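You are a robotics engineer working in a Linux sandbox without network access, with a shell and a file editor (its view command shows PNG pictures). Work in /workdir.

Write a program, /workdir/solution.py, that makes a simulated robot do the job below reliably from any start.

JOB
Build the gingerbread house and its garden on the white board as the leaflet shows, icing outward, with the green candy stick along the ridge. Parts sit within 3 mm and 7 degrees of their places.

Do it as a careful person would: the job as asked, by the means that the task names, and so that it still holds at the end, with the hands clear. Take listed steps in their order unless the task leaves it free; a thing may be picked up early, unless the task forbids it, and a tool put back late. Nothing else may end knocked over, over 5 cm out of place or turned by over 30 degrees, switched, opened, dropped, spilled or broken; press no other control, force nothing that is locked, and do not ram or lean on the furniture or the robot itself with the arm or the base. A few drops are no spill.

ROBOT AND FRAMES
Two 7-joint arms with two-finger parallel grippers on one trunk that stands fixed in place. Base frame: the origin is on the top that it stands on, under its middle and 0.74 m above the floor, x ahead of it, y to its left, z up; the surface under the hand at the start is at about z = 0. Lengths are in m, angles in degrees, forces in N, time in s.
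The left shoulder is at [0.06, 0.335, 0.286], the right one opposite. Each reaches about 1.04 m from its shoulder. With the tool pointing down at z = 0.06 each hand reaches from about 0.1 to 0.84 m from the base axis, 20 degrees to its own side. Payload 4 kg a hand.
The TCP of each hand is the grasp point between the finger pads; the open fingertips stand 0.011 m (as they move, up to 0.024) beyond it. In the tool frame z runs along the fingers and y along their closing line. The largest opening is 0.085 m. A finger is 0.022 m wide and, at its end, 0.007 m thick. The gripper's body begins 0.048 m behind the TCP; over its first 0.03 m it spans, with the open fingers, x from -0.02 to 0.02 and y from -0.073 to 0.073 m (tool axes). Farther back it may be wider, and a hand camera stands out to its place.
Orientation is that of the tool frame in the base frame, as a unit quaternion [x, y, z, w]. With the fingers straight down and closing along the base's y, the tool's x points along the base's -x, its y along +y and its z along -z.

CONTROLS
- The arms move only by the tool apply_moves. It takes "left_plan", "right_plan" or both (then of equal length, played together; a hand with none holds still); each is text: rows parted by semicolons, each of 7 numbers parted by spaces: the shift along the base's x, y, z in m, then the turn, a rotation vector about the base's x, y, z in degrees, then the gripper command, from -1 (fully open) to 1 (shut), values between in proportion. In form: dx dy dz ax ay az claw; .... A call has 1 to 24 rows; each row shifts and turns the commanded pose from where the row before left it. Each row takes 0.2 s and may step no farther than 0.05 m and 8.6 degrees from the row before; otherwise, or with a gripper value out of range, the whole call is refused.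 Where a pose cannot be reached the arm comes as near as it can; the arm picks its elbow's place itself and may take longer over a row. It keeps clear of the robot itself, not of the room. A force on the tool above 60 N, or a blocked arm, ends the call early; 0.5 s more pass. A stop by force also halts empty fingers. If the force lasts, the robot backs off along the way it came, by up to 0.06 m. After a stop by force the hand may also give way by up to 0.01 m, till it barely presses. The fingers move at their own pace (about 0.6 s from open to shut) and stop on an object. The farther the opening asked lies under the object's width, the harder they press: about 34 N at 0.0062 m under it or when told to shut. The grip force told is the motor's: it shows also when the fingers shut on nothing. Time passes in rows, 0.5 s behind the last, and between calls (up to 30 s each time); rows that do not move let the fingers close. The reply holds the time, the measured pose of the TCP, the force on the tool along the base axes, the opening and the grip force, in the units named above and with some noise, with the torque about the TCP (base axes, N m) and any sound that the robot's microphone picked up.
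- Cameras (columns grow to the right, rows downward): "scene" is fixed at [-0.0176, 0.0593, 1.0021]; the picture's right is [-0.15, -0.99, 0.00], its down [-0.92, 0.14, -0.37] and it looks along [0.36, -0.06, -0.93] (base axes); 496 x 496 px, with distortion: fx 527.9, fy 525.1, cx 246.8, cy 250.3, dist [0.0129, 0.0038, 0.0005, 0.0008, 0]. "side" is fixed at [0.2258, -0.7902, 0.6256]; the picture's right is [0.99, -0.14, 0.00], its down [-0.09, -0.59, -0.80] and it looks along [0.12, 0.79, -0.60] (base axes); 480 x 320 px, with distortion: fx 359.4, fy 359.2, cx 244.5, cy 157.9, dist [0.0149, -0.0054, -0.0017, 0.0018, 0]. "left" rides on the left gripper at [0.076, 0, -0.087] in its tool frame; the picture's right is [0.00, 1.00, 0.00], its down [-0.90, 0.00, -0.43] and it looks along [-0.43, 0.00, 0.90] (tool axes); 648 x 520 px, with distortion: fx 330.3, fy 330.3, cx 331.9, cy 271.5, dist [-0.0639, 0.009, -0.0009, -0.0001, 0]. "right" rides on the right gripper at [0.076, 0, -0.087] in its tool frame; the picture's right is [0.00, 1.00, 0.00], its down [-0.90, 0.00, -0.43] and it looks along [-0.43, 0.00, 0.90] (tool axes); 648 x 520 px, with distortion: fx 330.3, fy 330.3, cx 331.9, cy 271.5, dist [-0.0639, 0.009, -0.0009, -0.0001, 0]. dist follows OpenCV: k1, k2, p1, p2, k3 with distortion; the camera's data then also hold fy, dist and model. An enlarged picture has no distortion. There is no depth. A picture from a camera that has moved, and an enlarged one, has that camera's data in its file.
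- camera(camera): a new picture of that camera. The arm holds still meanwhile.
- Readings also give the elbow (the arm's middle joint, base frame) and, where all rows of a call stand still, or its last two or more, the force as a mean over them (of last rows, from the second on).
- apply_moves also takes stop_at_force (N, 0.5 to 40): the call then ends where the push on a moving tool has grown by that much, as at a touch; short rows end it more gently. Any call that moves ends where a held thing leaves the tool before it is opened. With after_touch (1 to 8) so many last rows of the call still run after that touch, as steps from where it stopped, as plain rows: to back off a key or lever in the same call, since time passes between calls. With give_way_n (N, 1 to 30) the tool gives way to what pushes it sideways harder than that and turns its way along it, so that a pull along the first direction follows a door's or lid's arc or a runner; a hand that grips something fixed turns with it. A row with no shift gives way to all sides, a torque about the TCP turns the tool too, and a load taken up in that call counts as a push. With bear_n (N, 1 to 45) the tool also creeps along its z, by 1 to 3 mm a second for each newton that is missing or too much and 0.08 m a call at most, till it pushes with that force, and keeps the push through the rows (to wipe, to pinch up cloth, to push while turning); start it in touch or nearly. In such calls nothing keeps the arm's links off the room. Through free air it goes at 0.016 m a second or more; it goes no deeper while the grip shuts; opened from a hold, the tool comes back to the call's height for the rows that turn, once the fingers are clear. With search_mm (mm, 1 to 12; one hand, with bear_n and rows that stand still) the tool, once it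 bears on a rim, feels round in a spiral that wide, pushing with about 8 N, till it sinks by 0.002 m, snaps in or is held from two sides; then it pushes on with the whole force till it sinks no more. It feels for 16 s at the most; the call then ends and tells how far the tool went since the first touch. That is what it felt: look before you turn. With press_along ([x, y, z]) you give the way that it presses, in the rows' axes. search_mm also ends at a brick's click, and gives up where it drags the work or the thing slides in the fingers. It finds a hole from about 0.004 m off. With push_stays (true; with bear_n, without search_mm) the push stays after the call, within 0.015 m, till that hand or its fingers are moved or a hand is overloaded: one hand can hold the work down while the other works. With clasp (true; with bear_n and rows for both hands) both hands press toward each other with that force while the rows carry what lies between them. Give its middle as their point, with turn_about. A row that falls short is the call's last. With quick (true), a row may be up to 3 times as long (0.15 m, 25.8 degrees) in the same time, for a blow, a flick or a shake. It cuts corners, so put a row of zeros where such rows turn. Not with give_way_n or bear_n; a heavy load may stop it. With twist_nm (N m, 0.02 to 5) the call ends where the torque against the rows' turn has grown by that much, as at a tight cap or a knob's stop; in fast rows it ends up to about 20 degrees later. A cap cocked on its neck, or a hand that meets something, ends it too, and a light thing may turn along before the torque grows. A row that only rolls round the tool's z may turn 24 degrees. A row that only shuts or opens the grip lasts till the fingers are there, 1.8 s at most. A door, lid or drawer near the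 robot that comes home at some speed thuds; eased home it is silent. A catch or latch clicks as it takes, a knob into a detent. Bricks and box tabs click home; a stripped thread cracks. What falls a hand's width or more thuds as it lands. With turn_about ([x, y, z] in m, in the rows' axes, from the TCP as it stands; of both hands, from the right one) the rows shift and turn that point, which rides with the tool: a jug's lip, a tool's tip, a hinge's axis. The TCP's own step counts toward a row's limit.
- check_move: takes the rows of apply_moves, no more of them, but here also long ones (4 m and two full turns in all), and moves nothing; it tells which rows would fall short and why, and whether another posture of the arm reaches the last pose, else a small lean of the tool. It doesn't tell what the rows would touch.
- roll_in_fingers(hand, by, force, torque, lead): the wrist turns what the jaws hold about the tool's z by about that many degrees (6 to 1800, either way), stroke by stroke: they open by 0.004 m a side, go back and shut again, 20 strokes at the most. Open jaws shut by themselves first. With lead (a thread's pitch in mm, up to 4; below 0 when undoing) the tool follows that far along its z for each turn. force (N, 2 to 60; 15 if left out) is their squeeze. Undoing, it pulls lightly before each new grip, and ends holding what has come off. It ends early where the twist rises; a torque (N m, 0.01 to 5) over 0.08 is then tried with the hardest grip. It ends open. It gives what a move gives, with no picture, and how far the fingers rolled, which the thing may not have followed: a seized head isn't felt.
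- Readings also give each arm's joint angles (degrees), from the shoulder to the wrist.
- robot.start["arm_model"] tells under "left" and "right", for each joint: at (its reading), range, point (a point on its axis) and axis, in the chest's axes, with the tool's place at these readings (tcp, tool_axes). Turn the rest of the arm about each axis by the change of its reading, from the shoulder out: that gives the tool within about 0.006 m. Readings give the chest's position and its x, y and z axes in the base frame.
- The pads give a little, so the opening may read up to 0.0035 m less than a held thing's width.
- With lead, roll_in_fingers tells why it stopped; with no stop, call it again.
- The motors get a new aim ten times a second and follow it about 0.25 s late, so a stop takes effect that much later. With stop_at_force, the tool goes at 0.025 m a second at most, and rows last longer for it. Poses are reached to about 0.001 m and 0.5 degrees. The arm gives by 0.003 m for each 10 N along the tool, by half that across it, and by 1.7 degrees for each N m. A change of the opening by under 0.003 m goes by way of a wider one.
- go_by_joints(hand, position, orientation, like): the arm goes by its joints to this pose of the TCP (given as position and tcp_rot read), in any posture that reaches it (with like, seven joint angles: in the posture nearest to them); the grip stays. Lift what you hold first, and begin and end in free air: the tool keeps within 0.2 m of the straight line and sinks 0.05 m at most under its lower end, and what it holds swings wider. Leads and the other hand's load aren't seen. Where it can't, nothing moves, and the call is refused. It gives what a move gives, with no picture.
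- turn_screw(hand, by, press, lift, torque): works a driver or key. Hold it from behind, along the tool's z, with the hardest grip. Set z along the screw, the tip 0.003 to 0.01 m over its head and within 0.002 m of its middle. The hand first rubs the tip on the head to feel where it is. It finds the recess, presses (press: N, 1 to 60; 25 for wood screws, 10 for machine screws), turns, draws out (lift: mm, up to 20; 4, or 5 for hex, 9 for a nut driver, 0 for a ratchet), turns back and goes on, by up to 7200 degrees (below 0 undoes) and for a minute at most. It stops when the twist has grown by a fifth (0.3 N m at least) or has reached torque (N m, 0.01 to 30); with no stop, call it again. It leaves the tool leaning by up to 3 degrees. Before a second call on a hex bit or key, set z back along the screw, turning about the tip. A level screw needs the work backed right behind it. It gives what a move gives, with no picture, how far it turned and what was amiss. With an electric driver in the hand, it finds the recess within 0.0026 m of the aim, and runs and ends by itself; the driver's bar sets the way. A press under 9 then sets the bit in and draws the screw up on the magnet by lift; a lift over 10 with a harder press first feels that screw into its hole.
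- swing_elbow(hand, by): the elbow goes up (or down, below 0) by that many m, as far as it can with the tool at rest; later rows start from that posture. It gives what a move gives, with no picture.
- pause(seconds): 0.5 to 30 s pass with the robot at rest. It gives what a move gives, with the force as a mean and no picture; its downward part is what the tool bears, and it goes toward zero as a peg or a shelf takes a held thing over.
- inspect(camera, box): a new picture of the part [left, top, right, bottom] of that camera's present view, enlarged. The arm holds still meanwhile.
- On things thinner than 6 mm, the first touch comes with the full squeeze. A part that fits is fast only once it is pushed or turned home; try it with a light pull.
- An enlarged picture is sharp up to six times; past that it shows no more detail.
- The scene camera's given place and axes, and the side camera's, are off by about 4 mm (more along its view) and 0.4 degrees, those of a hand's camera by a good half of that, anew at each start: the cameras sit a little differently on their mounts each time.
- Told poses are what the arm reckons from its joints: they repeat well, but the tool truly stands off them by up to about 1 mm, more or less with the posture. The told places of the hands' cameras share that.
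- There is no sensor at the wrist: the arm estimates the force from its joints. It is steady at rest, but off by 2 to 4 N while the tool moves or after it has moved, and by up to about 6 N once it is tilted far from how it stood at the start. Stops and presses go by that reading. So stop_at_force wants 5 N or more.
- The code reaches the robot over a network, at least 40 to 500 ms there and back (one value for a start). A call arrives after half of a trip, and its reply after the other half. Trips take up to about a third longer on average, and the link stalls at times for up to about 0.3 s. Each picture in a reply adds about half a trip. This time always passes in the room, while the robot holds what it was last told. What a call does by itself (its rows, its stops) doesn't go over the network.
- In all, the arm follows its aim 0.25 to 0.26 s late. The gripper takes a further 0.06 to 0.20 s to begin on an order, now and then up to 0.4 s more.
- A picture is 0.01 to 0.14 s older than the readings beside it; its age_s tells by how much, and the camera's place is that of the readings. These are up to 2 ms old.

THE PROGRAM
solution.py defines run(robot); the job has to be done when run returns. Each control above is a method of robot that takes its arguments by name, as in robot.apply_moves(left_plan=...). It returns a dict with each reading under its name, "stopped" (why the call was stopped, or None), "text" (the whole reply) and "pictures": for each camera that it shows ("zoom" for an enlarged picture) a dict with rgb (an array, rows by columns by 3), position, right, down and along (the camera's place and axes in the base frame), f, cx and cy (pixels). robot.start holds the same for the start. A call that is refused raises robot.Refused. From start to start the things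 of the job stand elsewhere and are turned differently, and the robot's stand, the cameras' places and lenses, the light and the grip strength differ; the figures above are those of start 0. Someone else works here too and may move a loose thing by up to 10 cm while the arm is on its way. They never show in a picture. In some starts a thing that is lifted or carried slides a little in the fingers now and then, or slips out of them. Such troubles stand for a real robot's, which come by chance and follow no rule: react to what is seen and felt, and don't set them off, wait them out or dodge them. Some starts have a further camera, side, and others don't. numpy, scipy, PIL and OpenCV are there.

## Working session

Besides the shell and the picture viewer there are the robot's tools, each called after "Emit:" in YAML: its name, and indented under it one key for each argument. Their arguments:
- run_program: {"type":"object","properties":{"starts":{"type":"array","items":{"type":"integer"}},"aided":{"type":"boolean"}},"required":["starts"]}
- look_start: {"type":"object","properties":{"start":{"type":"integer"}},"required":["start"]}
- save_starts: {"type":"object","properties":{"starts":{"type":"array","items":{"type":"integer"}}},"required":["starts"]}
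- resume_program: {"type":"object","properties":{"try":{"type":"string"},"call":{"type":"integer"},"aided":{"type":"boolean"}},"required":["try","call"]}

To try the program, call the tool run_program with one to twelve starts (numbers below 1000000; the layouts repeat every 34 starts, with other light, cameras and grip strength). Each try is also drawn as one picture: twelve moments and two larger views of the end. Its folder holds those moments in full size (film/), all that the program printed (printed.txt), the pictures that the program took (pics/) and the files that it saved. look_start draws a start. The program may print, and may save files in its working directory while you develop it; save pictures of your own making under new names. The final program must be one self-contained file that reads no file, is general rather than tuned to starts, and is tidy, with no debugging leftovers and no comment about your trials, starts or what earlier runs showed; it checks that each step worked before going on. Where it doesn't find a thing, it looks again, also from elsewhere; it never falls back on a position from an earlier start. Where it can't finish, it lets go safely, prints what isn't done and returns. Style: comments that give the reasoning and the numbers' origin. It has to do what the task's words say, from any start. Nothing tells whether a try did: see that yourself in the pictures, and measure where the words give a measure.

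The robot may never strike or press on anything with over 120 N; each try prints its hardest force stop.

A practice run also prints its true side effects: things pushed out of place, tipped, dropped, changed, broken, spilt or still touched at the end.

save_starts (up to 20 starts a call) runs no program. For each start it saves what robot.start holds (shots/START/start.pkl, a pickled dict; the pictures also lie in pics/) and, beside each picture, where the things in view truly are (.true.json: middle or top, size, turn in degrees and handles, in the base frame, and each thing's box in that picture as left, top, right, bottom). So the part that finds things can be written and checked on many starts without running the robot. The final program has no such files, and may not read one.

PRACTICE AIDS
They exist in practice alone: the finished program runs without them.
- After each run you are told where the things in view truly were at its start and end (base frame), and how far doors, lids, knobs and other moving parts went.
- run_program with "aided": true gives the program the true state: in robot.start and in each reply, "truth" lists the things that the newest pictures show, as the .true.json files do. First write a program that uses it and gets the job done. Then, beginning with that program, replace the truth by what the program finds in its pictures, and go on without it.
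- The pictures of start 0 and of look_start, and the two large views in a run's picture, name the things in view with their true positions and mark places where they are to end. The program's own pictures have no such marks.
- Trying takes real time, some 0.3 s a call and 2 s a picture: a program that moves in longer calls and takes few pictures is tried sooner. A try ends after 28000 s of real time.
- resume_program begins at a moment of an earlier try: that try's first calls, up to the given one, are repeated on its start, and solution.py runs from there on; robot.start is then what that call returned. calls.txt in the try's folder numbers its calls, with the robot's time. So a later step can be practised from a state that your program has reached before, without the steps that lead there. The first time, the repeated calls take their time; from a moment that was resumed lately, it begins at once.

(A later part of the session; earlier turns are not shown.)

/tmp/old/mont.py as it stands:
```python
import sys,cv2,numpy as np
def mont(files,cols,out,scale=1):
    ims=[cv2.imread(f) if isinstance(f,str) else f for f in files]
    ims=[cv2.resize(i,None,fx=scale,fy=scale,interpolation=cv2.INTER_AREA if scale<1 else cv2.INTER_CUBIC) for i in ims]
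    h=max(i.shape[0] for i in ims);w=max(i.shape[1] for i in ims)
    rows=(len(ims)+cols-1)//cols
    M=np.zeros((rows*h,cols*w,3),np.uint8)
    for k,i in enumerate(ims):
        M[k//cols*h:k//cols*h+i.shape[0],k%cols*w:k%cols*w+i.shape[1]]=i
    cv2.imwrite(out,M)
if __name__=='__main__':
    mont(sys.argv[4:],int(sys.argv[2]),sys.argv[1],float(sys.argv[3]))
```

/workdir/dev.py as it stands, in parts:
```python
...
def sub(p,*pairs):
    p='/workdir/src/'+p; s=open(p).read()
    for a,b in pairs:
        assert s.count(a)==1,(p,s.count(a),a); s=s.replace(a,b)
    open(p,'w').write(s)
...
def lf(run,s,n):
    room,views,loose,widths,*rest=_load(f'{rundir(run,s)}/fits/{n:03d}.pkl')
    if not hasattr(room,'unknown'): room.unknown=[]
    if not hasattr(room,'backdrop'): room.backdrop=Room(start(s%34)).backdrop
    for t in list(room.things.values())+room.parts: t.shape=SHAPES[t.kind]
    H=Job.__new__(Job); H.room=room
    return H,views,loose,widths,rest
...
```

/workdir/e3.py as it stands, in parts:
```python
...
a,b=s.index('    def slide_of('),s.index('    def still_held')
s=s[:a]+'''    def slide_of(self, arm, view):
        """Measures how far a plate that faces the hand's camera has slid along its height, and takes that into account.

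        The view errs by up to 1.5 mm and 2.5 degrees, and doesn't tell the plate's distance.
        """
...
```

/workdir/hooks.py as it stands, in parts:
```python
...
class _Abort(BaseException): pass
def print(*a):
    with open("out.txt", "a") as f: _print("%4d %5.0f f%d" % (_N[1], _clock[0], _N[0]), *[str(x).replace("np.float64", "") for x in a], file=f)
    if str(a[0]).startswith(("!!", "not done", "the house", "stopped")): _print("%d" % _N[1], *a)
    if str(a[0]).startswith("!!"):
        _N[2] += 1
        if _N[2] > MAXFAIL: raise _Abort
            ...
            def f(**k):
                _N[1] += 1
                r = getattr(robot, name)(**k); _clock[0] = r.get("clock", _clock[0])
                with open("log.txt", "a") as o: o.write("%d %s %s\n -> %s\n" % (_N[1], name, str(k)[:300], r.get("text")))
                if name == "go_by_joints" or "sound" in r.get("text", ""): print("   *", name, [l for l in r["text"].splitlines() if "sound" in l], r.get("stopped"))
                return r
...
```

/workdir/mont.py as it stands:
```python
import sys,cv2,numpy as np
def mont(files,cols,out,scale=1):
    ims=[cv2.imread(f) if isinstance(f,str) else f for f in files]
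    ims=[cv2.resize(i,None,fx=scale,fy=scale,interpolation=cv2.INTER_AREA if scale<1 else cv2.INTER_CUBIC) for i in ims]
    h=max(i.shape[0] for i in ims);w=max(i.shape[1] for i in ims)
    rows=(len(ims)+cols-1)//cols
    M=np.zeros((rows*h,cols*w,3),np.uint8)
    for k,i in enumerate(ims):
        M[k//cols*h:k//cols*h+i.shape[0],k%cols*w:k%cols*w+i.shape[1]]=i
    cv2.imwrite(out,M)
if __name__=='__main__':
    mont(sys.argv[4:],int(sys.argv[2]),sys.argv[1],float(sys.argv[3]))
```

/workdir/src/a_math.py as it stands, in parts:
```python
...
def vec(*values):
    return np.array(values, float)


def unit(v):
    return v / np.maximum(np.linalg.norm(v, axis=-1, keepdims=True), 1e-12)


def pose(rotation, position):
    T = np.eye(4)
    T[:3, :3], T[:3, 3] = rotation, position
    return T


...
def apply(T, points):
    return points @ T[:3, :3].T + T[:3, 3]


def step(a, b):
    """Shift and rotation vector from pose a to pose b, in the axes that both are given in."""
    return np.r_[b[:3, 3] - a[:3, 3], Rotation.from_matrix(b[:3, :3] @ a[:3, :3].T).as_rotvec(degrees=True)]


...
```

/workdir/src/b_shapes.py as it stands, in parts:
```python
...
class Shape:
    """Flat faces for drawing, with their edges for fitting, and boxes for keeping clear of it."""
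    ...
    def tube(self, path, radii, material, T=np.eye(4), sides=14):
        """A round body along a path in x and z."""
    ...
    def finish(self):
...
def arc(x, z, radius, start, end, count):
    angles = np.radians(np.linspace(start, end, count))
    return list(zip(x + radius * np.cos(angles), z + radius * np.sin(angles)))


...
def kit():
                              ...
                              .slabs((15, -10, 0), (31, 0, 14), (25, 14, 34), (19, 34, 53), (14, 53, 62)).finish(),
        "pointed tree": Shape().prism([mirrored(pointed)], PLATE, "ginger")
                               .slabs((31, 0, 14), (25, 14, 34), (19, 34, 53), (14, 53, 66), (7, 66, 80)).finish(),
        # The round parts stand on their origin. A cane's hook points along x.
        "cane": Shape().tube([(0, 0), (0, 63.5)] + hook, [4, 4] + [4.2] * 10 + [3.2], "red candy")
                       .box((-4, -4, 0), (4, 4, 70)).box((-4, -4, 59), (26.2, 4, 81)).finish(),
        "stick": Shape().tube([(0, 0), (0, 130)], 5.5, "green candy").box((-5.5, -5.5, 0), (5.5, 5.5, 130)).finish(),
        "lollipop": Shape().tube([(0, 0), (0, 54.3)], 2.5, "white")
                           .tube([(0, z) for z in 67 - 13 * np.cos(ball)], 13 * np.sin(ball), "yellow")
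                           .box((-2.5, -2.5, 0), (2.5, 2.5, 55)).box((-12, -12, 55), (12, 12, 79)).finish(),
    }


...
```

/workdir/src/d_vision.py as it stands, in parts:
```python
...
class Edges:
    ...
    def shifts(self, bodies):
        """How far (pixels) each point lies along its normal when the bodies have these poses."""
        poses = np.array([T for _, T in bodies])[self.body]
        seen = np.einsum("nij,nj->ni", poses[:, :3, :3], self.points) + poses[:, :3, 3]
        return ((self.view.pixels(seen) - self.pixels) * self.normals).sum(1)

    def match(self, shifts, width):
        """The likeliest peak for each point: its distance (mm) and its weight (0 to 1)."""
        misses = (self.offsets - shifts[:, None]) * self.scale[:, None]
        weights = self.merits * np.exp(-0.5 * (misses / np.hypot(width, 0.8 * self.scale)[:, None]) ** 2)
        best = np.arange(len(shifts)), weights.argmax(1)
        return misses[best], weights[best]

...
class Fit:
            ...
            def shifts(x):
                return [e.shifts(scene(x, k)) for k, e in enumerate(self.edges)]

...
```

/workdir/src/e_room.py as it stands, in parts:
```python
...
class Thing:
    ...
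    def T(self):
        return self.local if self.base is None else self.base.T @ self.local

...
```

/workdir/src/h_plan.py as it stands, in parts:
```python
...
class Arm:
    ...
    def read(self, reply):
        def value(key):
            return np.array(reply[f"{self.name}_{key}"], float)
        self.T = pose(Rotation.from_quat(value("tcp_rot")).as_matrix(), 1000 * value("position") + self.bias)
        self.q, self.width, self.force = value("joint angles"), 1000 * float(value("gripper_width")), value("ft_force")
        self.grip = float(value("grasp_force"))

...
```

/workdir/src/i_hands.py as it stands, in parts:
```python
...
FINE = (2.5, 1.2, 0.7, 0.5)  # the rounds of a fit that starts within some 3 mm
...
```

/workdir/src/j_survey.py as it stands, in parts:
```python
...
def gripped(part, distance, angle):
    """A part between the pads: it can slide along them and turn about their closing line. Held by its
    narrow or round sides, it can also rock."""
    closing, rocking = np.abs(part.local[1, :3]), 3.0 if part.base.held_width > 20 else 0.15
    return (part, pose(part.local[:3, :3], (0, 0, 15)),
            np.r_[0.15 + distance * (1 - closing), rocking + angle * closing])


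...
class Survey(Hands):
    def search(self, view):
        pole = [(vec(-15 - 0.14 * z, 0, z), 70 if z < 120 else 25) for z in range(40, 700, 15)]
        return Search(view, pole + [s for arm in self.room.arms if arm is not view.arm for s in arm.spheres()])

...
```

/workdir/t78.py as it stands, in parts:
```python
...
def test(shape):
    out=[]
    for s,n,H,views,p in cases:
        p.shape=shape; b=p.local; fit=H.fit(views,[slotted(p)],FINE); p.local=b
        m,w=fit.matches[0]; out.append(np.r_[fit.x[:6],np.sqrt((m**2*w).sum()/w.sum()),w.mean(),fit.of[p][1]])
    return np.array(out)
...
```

View /workdir/m.png

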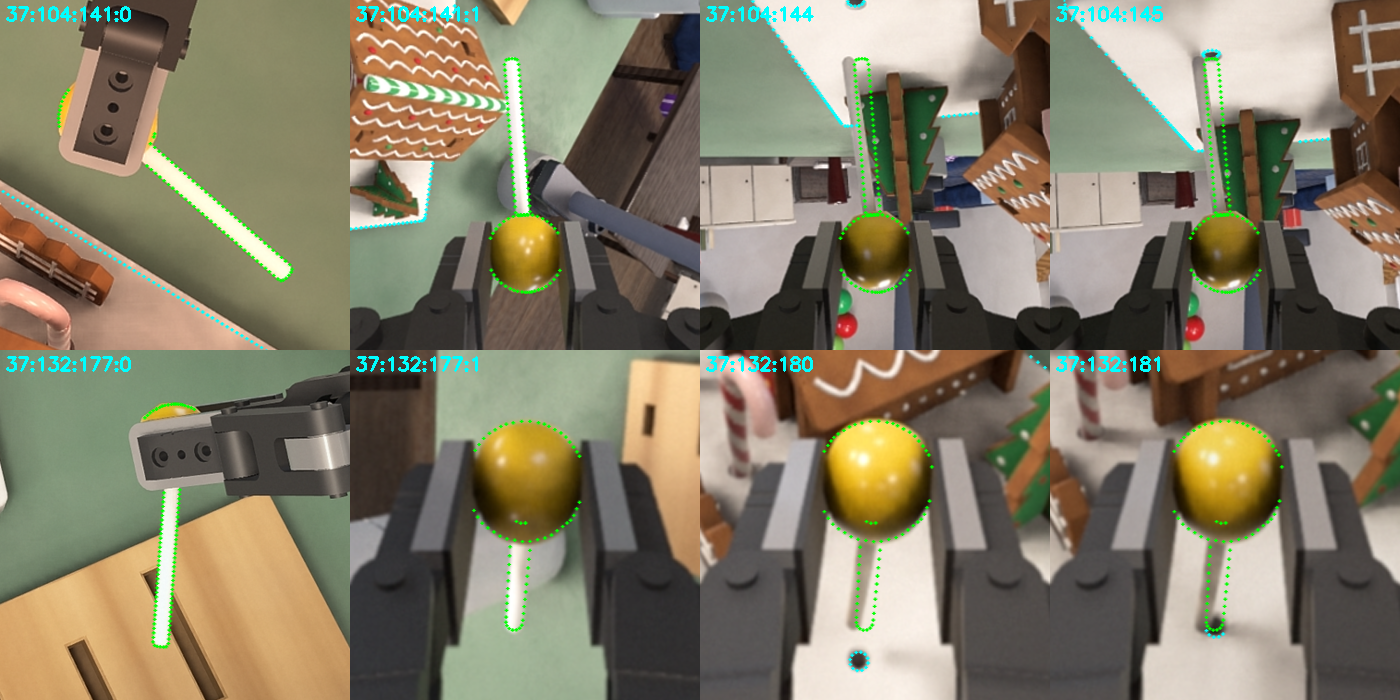

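```bash
cd /workdir; export OMP_NUM_THREADS=1; grep -n '"white"' src/*.py | cut -c1-150
cat > t79.py <<'P'
from dev import *
import re
def lolli(r=13,c=67,sq=1.,rs=2.5):
    ball=np.radians(np.linspace(11,172,11))
    return Shape().tube([(0,0),(0,c-r+.3)],rs,"white").tube([(0,z) for z in c-r*np.cos(ball)],r*np.sin(ball),"yellow").finish()
cases=[]
for s in (104,110,116,119,123,128,132,135):
    L=open(f'runs/037_start{s}/out.txt').read().splitlines()
    for k,l in enumerate(L):
        if ' measured' in l and 'lollipop' in L[k-1]:
            n=int(re.search(r' f(\d+)',l)[1]); cases.append((s,n,*lf(37,s,n)))
print(len(cases))
for kw in eval(sys.argv[1]):
    out=[]
    for s,n,H,views,loose,w,rest in cases:
        p=loose[0][0]; p.shape=lolli(**kw); b=p.local; T0=views[0].T
        fit=H.fit(views,[gripped(p,2,2)],FINE,shaky=views[:1],sigma=(1,1,2,0,0,.2)); two=p.local; views[0].T=T0
        r=[np.sqrt((m**2*w).sum()/w.sum()) for m,w in fit.matches]+[w.mean() for m,w in fit.matches]
        H.fit(views[1:],[gripped(p,1,2.5)],FINE); d=apply(p.local,vec((0,0,67),(0,0,0)))-apply(two,vec((0,0,67),(0,0,0))); p.local=b
        out.append(np.r_[r,d.ravel()])
    out=np.array(out); print(kw,out[:,:4].mean(0).round(3).tolist(),'own-two: head',out[:,4:7].mean(0),'tip rms',np.sqrt((out[:,7:]**2).mean(0)),flush=True)
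P
timeout 550 python t79.py "[dict(r=r,c=c) for r in (12,12.5,13) for c in (67,68)]"
```

```text
src/b_shapes.py:6:           "white": [(195, 195, 190)], "yellow": [(205, 160, 25)], "paper": [(190, 178, 155)],
src/b_shapes.py:145:        "lollipop": Shape().tube([(0, 0), (0, 54.3)], 2.5, "white")
src/f_search.py:16:                   "white": ((red > 0.07) | (view.rgb.max(2) > 250)) & (red < 0.3) & (yellow < 0.03) & (light > 0.2),
src/f_search.py:22:        for name in ("white", "brown", "ginger"):
src/f_search.py:25:        classes["white or brown"] = classes["white"] | classes["brown"]
src/f_search.py:101:        return [(inner, "white", 1.0), (ring, "white", -0.7)]
src/f_search.py:104:    colour = "brown" if thing.kind != "board" else "white or brown" if parts else "white"
12
{'r': 12, 'c': 67} [0.179, 0.355, 0.797, 0.625] own-two: head [ 0.33 -0.03 -0.22] tip rms [0.62 0.23 0.75]
{'r': 12, 'c': 68} [0.18, 0.355, 0.799, 0.624] own-two: head [ 0.38 -0.02 -0.1 ] tip rms [0.79 0.08 1.56]
{'r': 12.5, 'c': 67} [0.17, 0.346, 0.813, 0.64] own-two: head [-0.07 -0.03  0.06] tip rms [0.15 0.31 0.37]
{'r': 12.5, 'c': 68} [0.172, 0.35, 0.812, 0.638] own-two: head [-0.09 -0.04  0.14] tip rms [0.5  0.28 1.16]
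{'r': 13, 'c': 67} [0.167, 0.357, 0.822, 0.628] own-two: head [-0.5  -0.07  0.54] tip rms [0.55 0.25 0.88]
{'r': 13, 'c': 68} [0.178, 0.354, 0.817, 0.628] own-two: head [-0.46 -0.02  0.61] tip rms [0.83 0.4  0.87]
```

```bash
cd /workdir; export OMP_NUM_THREADS=1
python - <<'P'
from dev import *
sub('b_shapes.py',('''"white": [(195, 195, 190)], "yellow"''','''"white": [(195, 195, 190), (125, 120, 112)], "yellow"'''),
('''.tube([(0, z) for z in 67 - 13 * np.cos(ball)], 13 * np.sin(ball), "yellow")''','''.tube([(0, z) for z in 67 - 12.5 * np.cos(ball)], 12.5 * np.sin(ball), "yellow")'''),('(0, 54.3)], 2.5','(0, 54.8)], 2.5'))
P
cat > t80.py <<'P'
from dev import *
import re
kind=sys.argv[1]
for s in map(int,sys.argv[2:]):
    L=open(f'runs/037_start{s}/out.txt').read().splitlines(); line=f'== {s}'; cur=None; cnt=0
    for k,l in enumerate(L):
        if ' plan ' in l: cur=kind in l.split('[')[0]; cnt=0
        if not cur: continue
        if ' plan ' in l: line+='\n'
        if ' line ' in l and cnt<8: line+=' '+re.sub(r' +',' ',l.split('line')[1].split(']')[0])+']'
        if ' in ' in l and '!!' not in l and cnt<8: line+=' in '+l.split()[4]
        if 'verify 1' in l and 'verify 1' not in L[k-1]: line+=' V'+l.split()[-1]
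        if ' held' in l and cnt<8:
            cnt+=1; n=int(re.search(r' f(\d+)',l)[1]); H,views,loose,w,rest=lf(37,s,n); p=loose[0][0]; b=p.local
            H.fit(views,[(p,pose(b[:3,:3],(0,0,17)),(1,1,1,4,4,8))],(4,)+FINE)
            fit=H.fit(views,[gripped(p,1,2.5)],FINE[1:]); d=step(np.eye(4),inv(b)@p.local)
            line+=' (%.2f|%.1f %.1f %.1f'%(fit.of[p][0],*d[:3])+(' y%.0f)'%d[5] if kind=='cane' else ')')
    print(line,flush=True)
P
timeout 550 python t80.py lollipop 104 110 116 119 123 128 132 135
```

```text
== 104

 (0.75|-8.3 -7.2 -0.3)  [0 0 0] in 16.9 (0.83|0.6 4.6 -1.0) (0.77|-8.0 -6.7 -0.4)  [2.2 0. 0. ] in 16.6 (0.85|1.7 5.1 -0.7) (0.66|0.1 -8.2 -0.6)  [-1.1 1.9 0. ] in 16.6 (0.84|1.9 5.6 -0.6) (0.56|1.5 -0.9 -0.9)  [-1.1 -1.9 0. ] in 15.8 (0.62|0.1 -7.9 -0.1)
 (1.00|0.3 -0.2 -0.1)  [0 0 0] in -0.4 (1.00|-0.7 -1.1 -0.4)

 (0.92|-0.9 -0.2 -1.1)  [0 0 0] in 1.7 (0.92|-3.6 -0.6 0.4) V]
== 110

 (0.99|-0.5 -0.1 0.5)  [0 0 0] in -0.7 (0.99|1.7 -0.1 0.1)

 (0.94|0.7 0.0 -0.2)  [0 0 0] in 1.9 (0.97|0.7 -0.2 0.0) V]
== 116

 (1.00|-1.1 0.1 -1.0)  [0 0 0] in 1.7 (0.92|-1.0 0.0 -1.0) V]
== 119

 (0.96|-0.6 -0.5 -0.5)  [0 0 0] in 0.9 (0.96|0.2 0.0 -0.5) V]
== 123

 (0.92|-0.9 0.1 -0.3)  [0 0 0] in 2.0 (0.86|-4.7 -0.2 -0.1) V]
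== 128

 (0.96|-1.4 -0.1 1.8)  [0 0 0] in -0.7 (0.99|-0.5 -0.1 0.9)

 (1.00|-0.1 -0.1 0.2)  [0 0 0] in 1.5 (1.00|-3.2 0.1 0.3) V] V]
== 132

 (0.96|-0.4 -2.6 0.1)  [0 0 0] in 16.5 (0.91|0.7 -2.8 -0.5) (0.96|0.6 -3.1 0.4)  [2.2 0. 0. ] in 16.2 (0.90|2.8 -3.2 0.3) (0.96|2.4 -3.6 0.6)  [-1.1 1.9 0. ] in 2.2 (0.88|-5.6 -0.9 -0.4) V]
== 135

 (0.94|-0.2 -0.2 -0.0)  [0 0 0] in 1.3 (0.83|-1.7 -0.3 -0.1) V]
 (0.98|1.5 1.5 0.1)  [0 0 0] in 1.6 (0.92|8.0 1.1 0.6) V]
```

```bash
cd /workdir; export OMP_NUM_THREADS=1; timeout 550 python t80.py cane 104 107 110 113 116 119 122 123 128 130 132 135
```

```text
== 104
 (0.95|0.6 -0.8 -0.2 y-0)  [0 0 0] in 1.2 (0.92|1.1 1.3 -0.4 y3) V]
 (0.86|1.4 0.7 0.2 y-1)  [0 0 0] in 0.8 (0.86|-1.0 -5.0 -0.1 y2)
== 107
 (0.71|1.9 -2.0 -0.4 y-9)  [0 0 0] in 0.4 (0.76|2.2 -0.9 0.2 y-11) V-9.5]
 (0.92|1.7 -9.2 0.8 y7)  [0 0 0] in 15.1 (0.81|2.0 -9.0 0.8 y6) (0.91|1.8 -9.3 0.7 y6)  [2.2 0. 0. ] in 15.0 (0.83|2.4 -8.1 0.7 y6) (0.93|2.0 -8.4 1.1 y5)  [-1.1 1.9 0. ] in 14.7 (0.84|1.7 -8.8 1.1 y7) (0.88|1.8 -8.6 1.1 y7)  [-1.1 -1.9 0. ] in 15.0 (0.81|2.2 -8.2 0.9 y7)
== 110
 (0.83|-0.5 -2.3 0.1 y14)  [0 0 0] in 14.6 (0.65|3.8 0.7 -0.7 y19)
 (0.93|0.2 0.0 -0.7 y1)  [2.2 0. 0. ] in 0.6 (0.88|0.4 -2.0 -0.7 y5) V5.3]
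 (0.71|0.4 -1.9 -0.8 y1)  [0 0 0] in 0.9 (0.80|3.6 -5.7 0.0 y2) V0.5]
 (0.92|-1.0 3.4 -0.2 y1)  [0 0 0] in 0.5 (0.86|-0.8 3.5 0.3 y0)
== 113
 (0.92|0.6 -6.0 0.7 y-8)  [0 0 0] in 0.7 (0.90|-1.0 7.5 0.7 y-13) V-9.4]
 (0.95|3.5 -7.7 0.6 y5)  [0 0 0] in 14.3 (0.84|3.0 -8.4 1.0 y5) (0.96|3.0 -8.7 0.9 y5)  [2.2 0. 0. ] in 13.9 (0.89|2.5 -10.4 1.3 y4) (0.97|2.5 -10.5 1.2 y5)  [-1.1 1.9 0. ] in 13.4 (0.85|2.2 -12.4 1.8 y4) (0.94|2.0 -12.6 1.7 y5)  [-1.1 -1.9 0. ] in 12.8 (0.76|3.5 -2.3 -0.2 y-0)
== 116
 (0.79|1.5 -4.7 -0.4 y1)  [0 0 0] in 1.2 (0.82|2.1 1.1 -0.5 y5) V1.6]
 (0.98|-0.1 2.2 -1.1 y2)  [0 0 0] in 1.4 (0.94|-4.3 2.4 0.9 y4) V-2.7]
== 119
 (0.69|0.6 -2.9 -0.7 y-1)  [0 0 0] in 1.3 (0.96|-1.7 -4.5 0.3 y-0) V0.7]
 (0.98|0.3 3.4 -1.2 y0)  [0 0 0] in 1.2 (1.00|-2.7 3.2 0.6 y0) V-2.9]
== 122
 (0.95|1.1 -1.3 0.5 y-1)  [0 0 0] in 0.4 (0.92|2.0 2.8 -0.3 y2) V-0.5]
 (0.92|-0.6 1.5 0.4 y14)  [0 0 0] in 0.6 (0.96|-1.2 -7.0 0.4 y20) V17.5]
== 123
 (0.74|0.8 -3.0 -0.9 y-1)  [0 0 0] in 1.4 (0.90|2.2 -1.3 -0.9 y0) V1.9]
 (0.89|0.5 1.7 -0.2 y-1)  [0 0 0] in 1.5 (0.91|1.7 -2.8 -0.7 y-0) V0.8]
== 128
 (0.84|0.2 -2.7 -0.7 y-0)  [0 0 0] in 1.4 (0.91|-1.5 -2.5 -0.1 y-1) V]
 (0.86|-0.8 2.5 -0.7 y1)  [0 0 0] in 1.3 (0.98|-1.9 3.5 0.3 y0) V0.3]
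== 130
 (0.78|1.2 -2.9 -0.6 y0)  [0 0 0] in 1.2 (0.87|2.2 -4.0 -0.6 y-1) V0.3]
 (0.96|1.3 4.3 -0.2 y-14)  [0 0 0] in 0.6 (0.94|-0.3 3.6 1.0 y-7)
 (0.91|-4.2 7.3 2.0 y-4)  [0 0 0] in 14.4 (0.85|-5.0 4.0 0.9 y-2) (0.94|-4.1 7.3 1.8 y-1)  [2.2 0. 0. ] in 14.5 (0.90|-2.4 5.4 0.9 y-3) (0.89|-3.2 7.5 1.7 y-6)  [-1.1 1.9 0. ] in 14.3 (0.88|-2.8 6.5 1.2 y-5) (0.96|-4.6 6.7 1.9 y-4)  [-1.1 -1.9 0. ] in 14.4 (0.92|-2.2 0.7 0.4 y-3) V-6.1]
== 132
 (0.83|0.9 -1.4 -0.3 y-1)  [0 0 0] in 1.1 (0.91|0.9 -0.2 -0.2 y4) V5.1]
 (0.81|1.7 0.8 0.0 y-2)  [0 0 0] in 0.3 (0.91|-1.0 -8.6 0.4 y5) V0.4]
== 135
 (0.82|1.6 -2.2 -0.5 y-0)  [0 0 0] in 1.1 (0.89|2.1 -3.6 -0.5 y1) V1.4]
 (0.85|-1.1 1.0 0.1 y-1)  [0 0 0] in 1.4 (0.91|-1.3 -4.7 -0.5 y1) V0.4]
```

```bash
cd /workdir; export OMP_NUM_THREADS=1
cat > t81.py <<'P'
import sys; a=sys.argv; sys.argv=['x']
from t78 import *
import matplotlib; matplotlib.use('Agg'); import matplotlib.pyplot as plt
P
python -c "import matplotlib" 2>&1 | tail -1
cat > t81.py <<'P'
from t78 import *
shape=eval(sys.argv[1]); ims=[]
for far in (True,False):
    im=np.full((700,700,3),255,np.uint8); acc=[]
    for s,n,H,views,p in cases:
        p.shape=shape; b=p.local; fit=H.fit(views,[(p,b,(.2,.2,.1,.3,.5,.01))],FINE); T=p.T; p.local=b
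        if (fit.of[p][1]>170)!=far: continue
        e=fit.edges[0]; m,w=e.match(e.shifts([(None,inv(views[0].T)@T)]),1.0)
        # canonical picture: project with a virtual camera in the cane's frame
        eye=apply(inv(T),views[0].T[:3,3]); sg=np.sign(eye[1]); sight=unit(vec(11,0,65)-eye); up=unit(np.cross(sight,(1,0,0)))*-sg
        for pt,nm,mm,ww in zip(e.points,e.normals,m,w):
            if ww<.15: continue
            n3=(inv(T)@views[0].T)[:3,:3]@np.r_[nm,0]; q=pt+n3*mm
            for z,c in ((pt,(0,160,0)),(q,(0,0,255))):
                cv2.circle(im,(int(200+14*z[0]),int(250-14*(z-(11,0,65))@up*np.sign(up[2]))),1,c,-1)
        acc.append(np.degrees(np.arccos(-sight[2])).round())
    print(acc); ims.append(im)
cv2.imwrite('m.png',np.hstack(ims))
P
timeout 550 python t81.py "SHAPES['cane']"
```

```text
ModuleNotFoundError: No module named 'matplotlib'
22
[np.float64(46.0), np.float64(35.0), np.float64(37.0), np.float64(46.0), np.float64(31.0), np.float64(47.0), np.float64(47.0), np.float64(32.0), np.float64(36.0)]
[np.float64(3.0), np.float64(4.0), np.float64(12.0), np.float64(4.0), np.float64(19.0), np.float64(4.0), np.float64(19.0), np.float64(4.0), np.float64(14.0), np.float64(13.0), np.float64(3.0), np.float64(18.0), np.float64(4.0)]
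```

View /workdir/m.png

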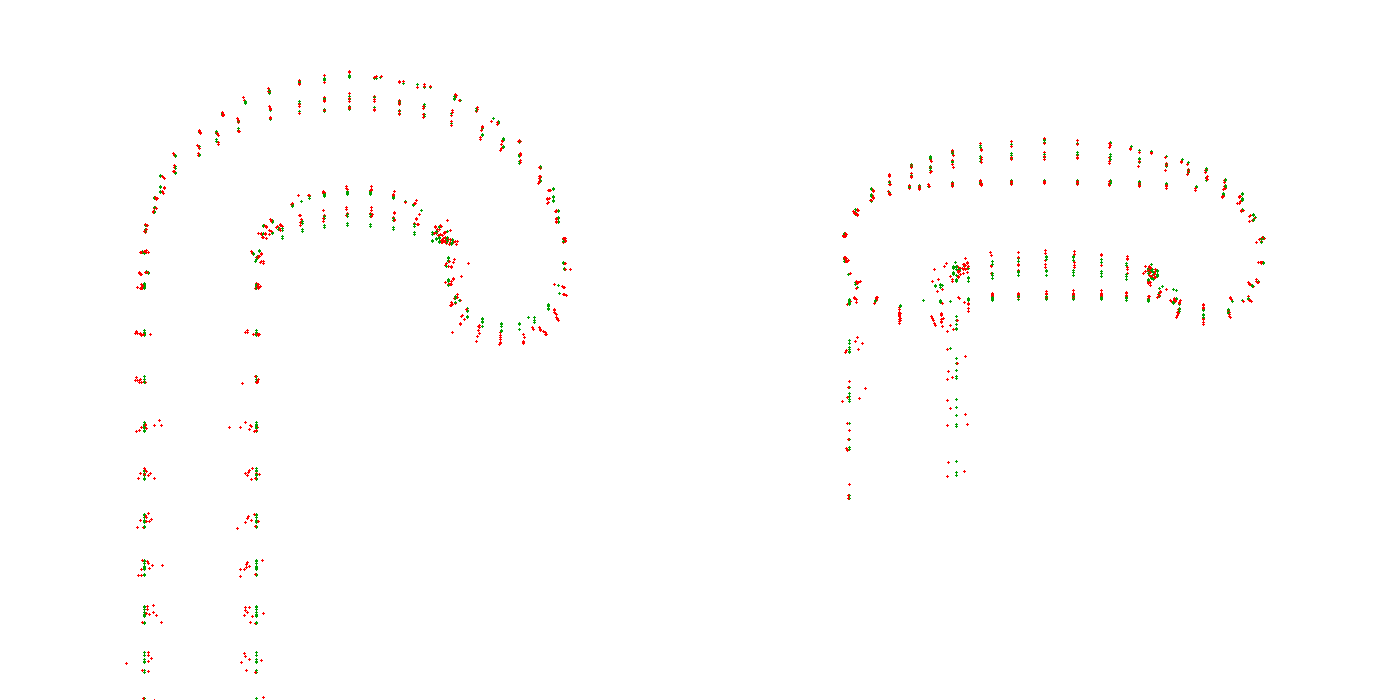

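```bash
cd /workdir; export OMP_NUM_THREADS=1
cat > t82.py <<'P'
from t78 import *
def c2(z,r,x=21.5):
    hook=[(11-x_,z_) for x_,z_ in arc(0,65.5,11,0,185,9)]+[(21.7,62),(x,z)]
    return Shape().tube([(0,0),(0,63.5)]+hook,[4,4]+[4.2]*10+[r],"red candy").finish()
for a in ((60,3.2),(60,4.2),(59.5,4.2),(59,4.2),(59,3.2),(58.5,3.2),(58,3.2),(59,3.7)):
    o=test(c2(*a)); far=o[:,8]>170
    print(a,np.sqrt((o[:,3:6]**2).mean(0)),o[:,6:8].mean(0).round(3).tolist(),'yaw',o[far,5].round(1),o[~far,5].round(1),flush=True)
P
timeout 550 python t82.py
```

```text
22
(60, 3.2) [0.44 0.2  2.23] [0.272, 0.646] yaw [ 4.1 -3.6  2.3  3.7 -3.  -4.   4.  -2.9 -2.8] [ 0.4 -0.1  0.5  0.5  0.5  0.6  1.3  0.3 -0.5 -0.1  0.4  0.4  0.1]
(60, 4.2) [0.27 0.24 0.71] [0.269, 0.644] yaw [ 1.8 -0.2  0.1  1.  -0.7 -0.7  1.3 -1.  -0.4] [ 0.5 -0.  -0.2  0.6 -0.8  0.7  0.   0.4 -0.  -0.4  0.5 -0.6  0.3]
(59.5, 4.2) [0.23 0.26 0.48] [0.272, 0.643] yaw [ 0.9  0.  -0.4 -0.1  0.6  0.2  0.1 -0.1  0.3] [ 0.5 -0.  -0.1  0.6 -1.   0.7 -0.3  0.5  0.1 -0.3  0.5 -0.9  0.3]
(59, 4.2) [0.21 0.28 0.77] [0.279, 0.638] yaw [-0.2  0.8 -0.8 -1.2  1.2  1.1 -1.1  0.5  1. ] [ 0.5  0.  -0.2  0.7 -1.2  0.7 -0.5  0.5  0.2 -0.5  0.5 -1.1  0.3]
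(59, 3.2) [0.31 0.22 1.15] [0.265, 0.65] yaw [ 2.3 -1.1  1.1  1.5 -2.  -1.2  1.8 -2.2 -1.4] [ 0.4 -0.1  0.5  0.5  0.5  0.6  1.3  0.3 -0.5 -0.1  0.4  0.4  0.1]
(58.5, 3.2) [0.25 0.25 0.66] [0.265, 0.649] yaw [ 1.1 -0.4  0.3  0.3 -1.3 -0.2  0.5 -1.6 -0.6] [ 0.4 -0.1  0.5  0.5  0.2  0.6  1.1  0.3 -0.5 -0.2  0.4  0.3  0.1]
(58, 3.2) [0.22 0.26 0.54] [0.268, 0.646] yaw [-0.1 -0.2 -0.2 -0.9 -0.9  0.8 -0.5 -1.   0.2] [ 0.4 -0.1  0.5  0.5 -0.   0.6  1.   0.3 -0.5 -0.2  0.4  0.2  0.1]
(59, 3.7) [0.24 0.25 0.48] [0.265, 0.648] yaw [ 1.1 -0.5 -0.   0.1 -0.8  0.1  0.3 -1.1 -0.1] [ 0.4 -0.1  0.4  0.5 -0.1  0.6  0.5  0.3 -0.4 -0.2  0.4 -0.1  0.1]
```

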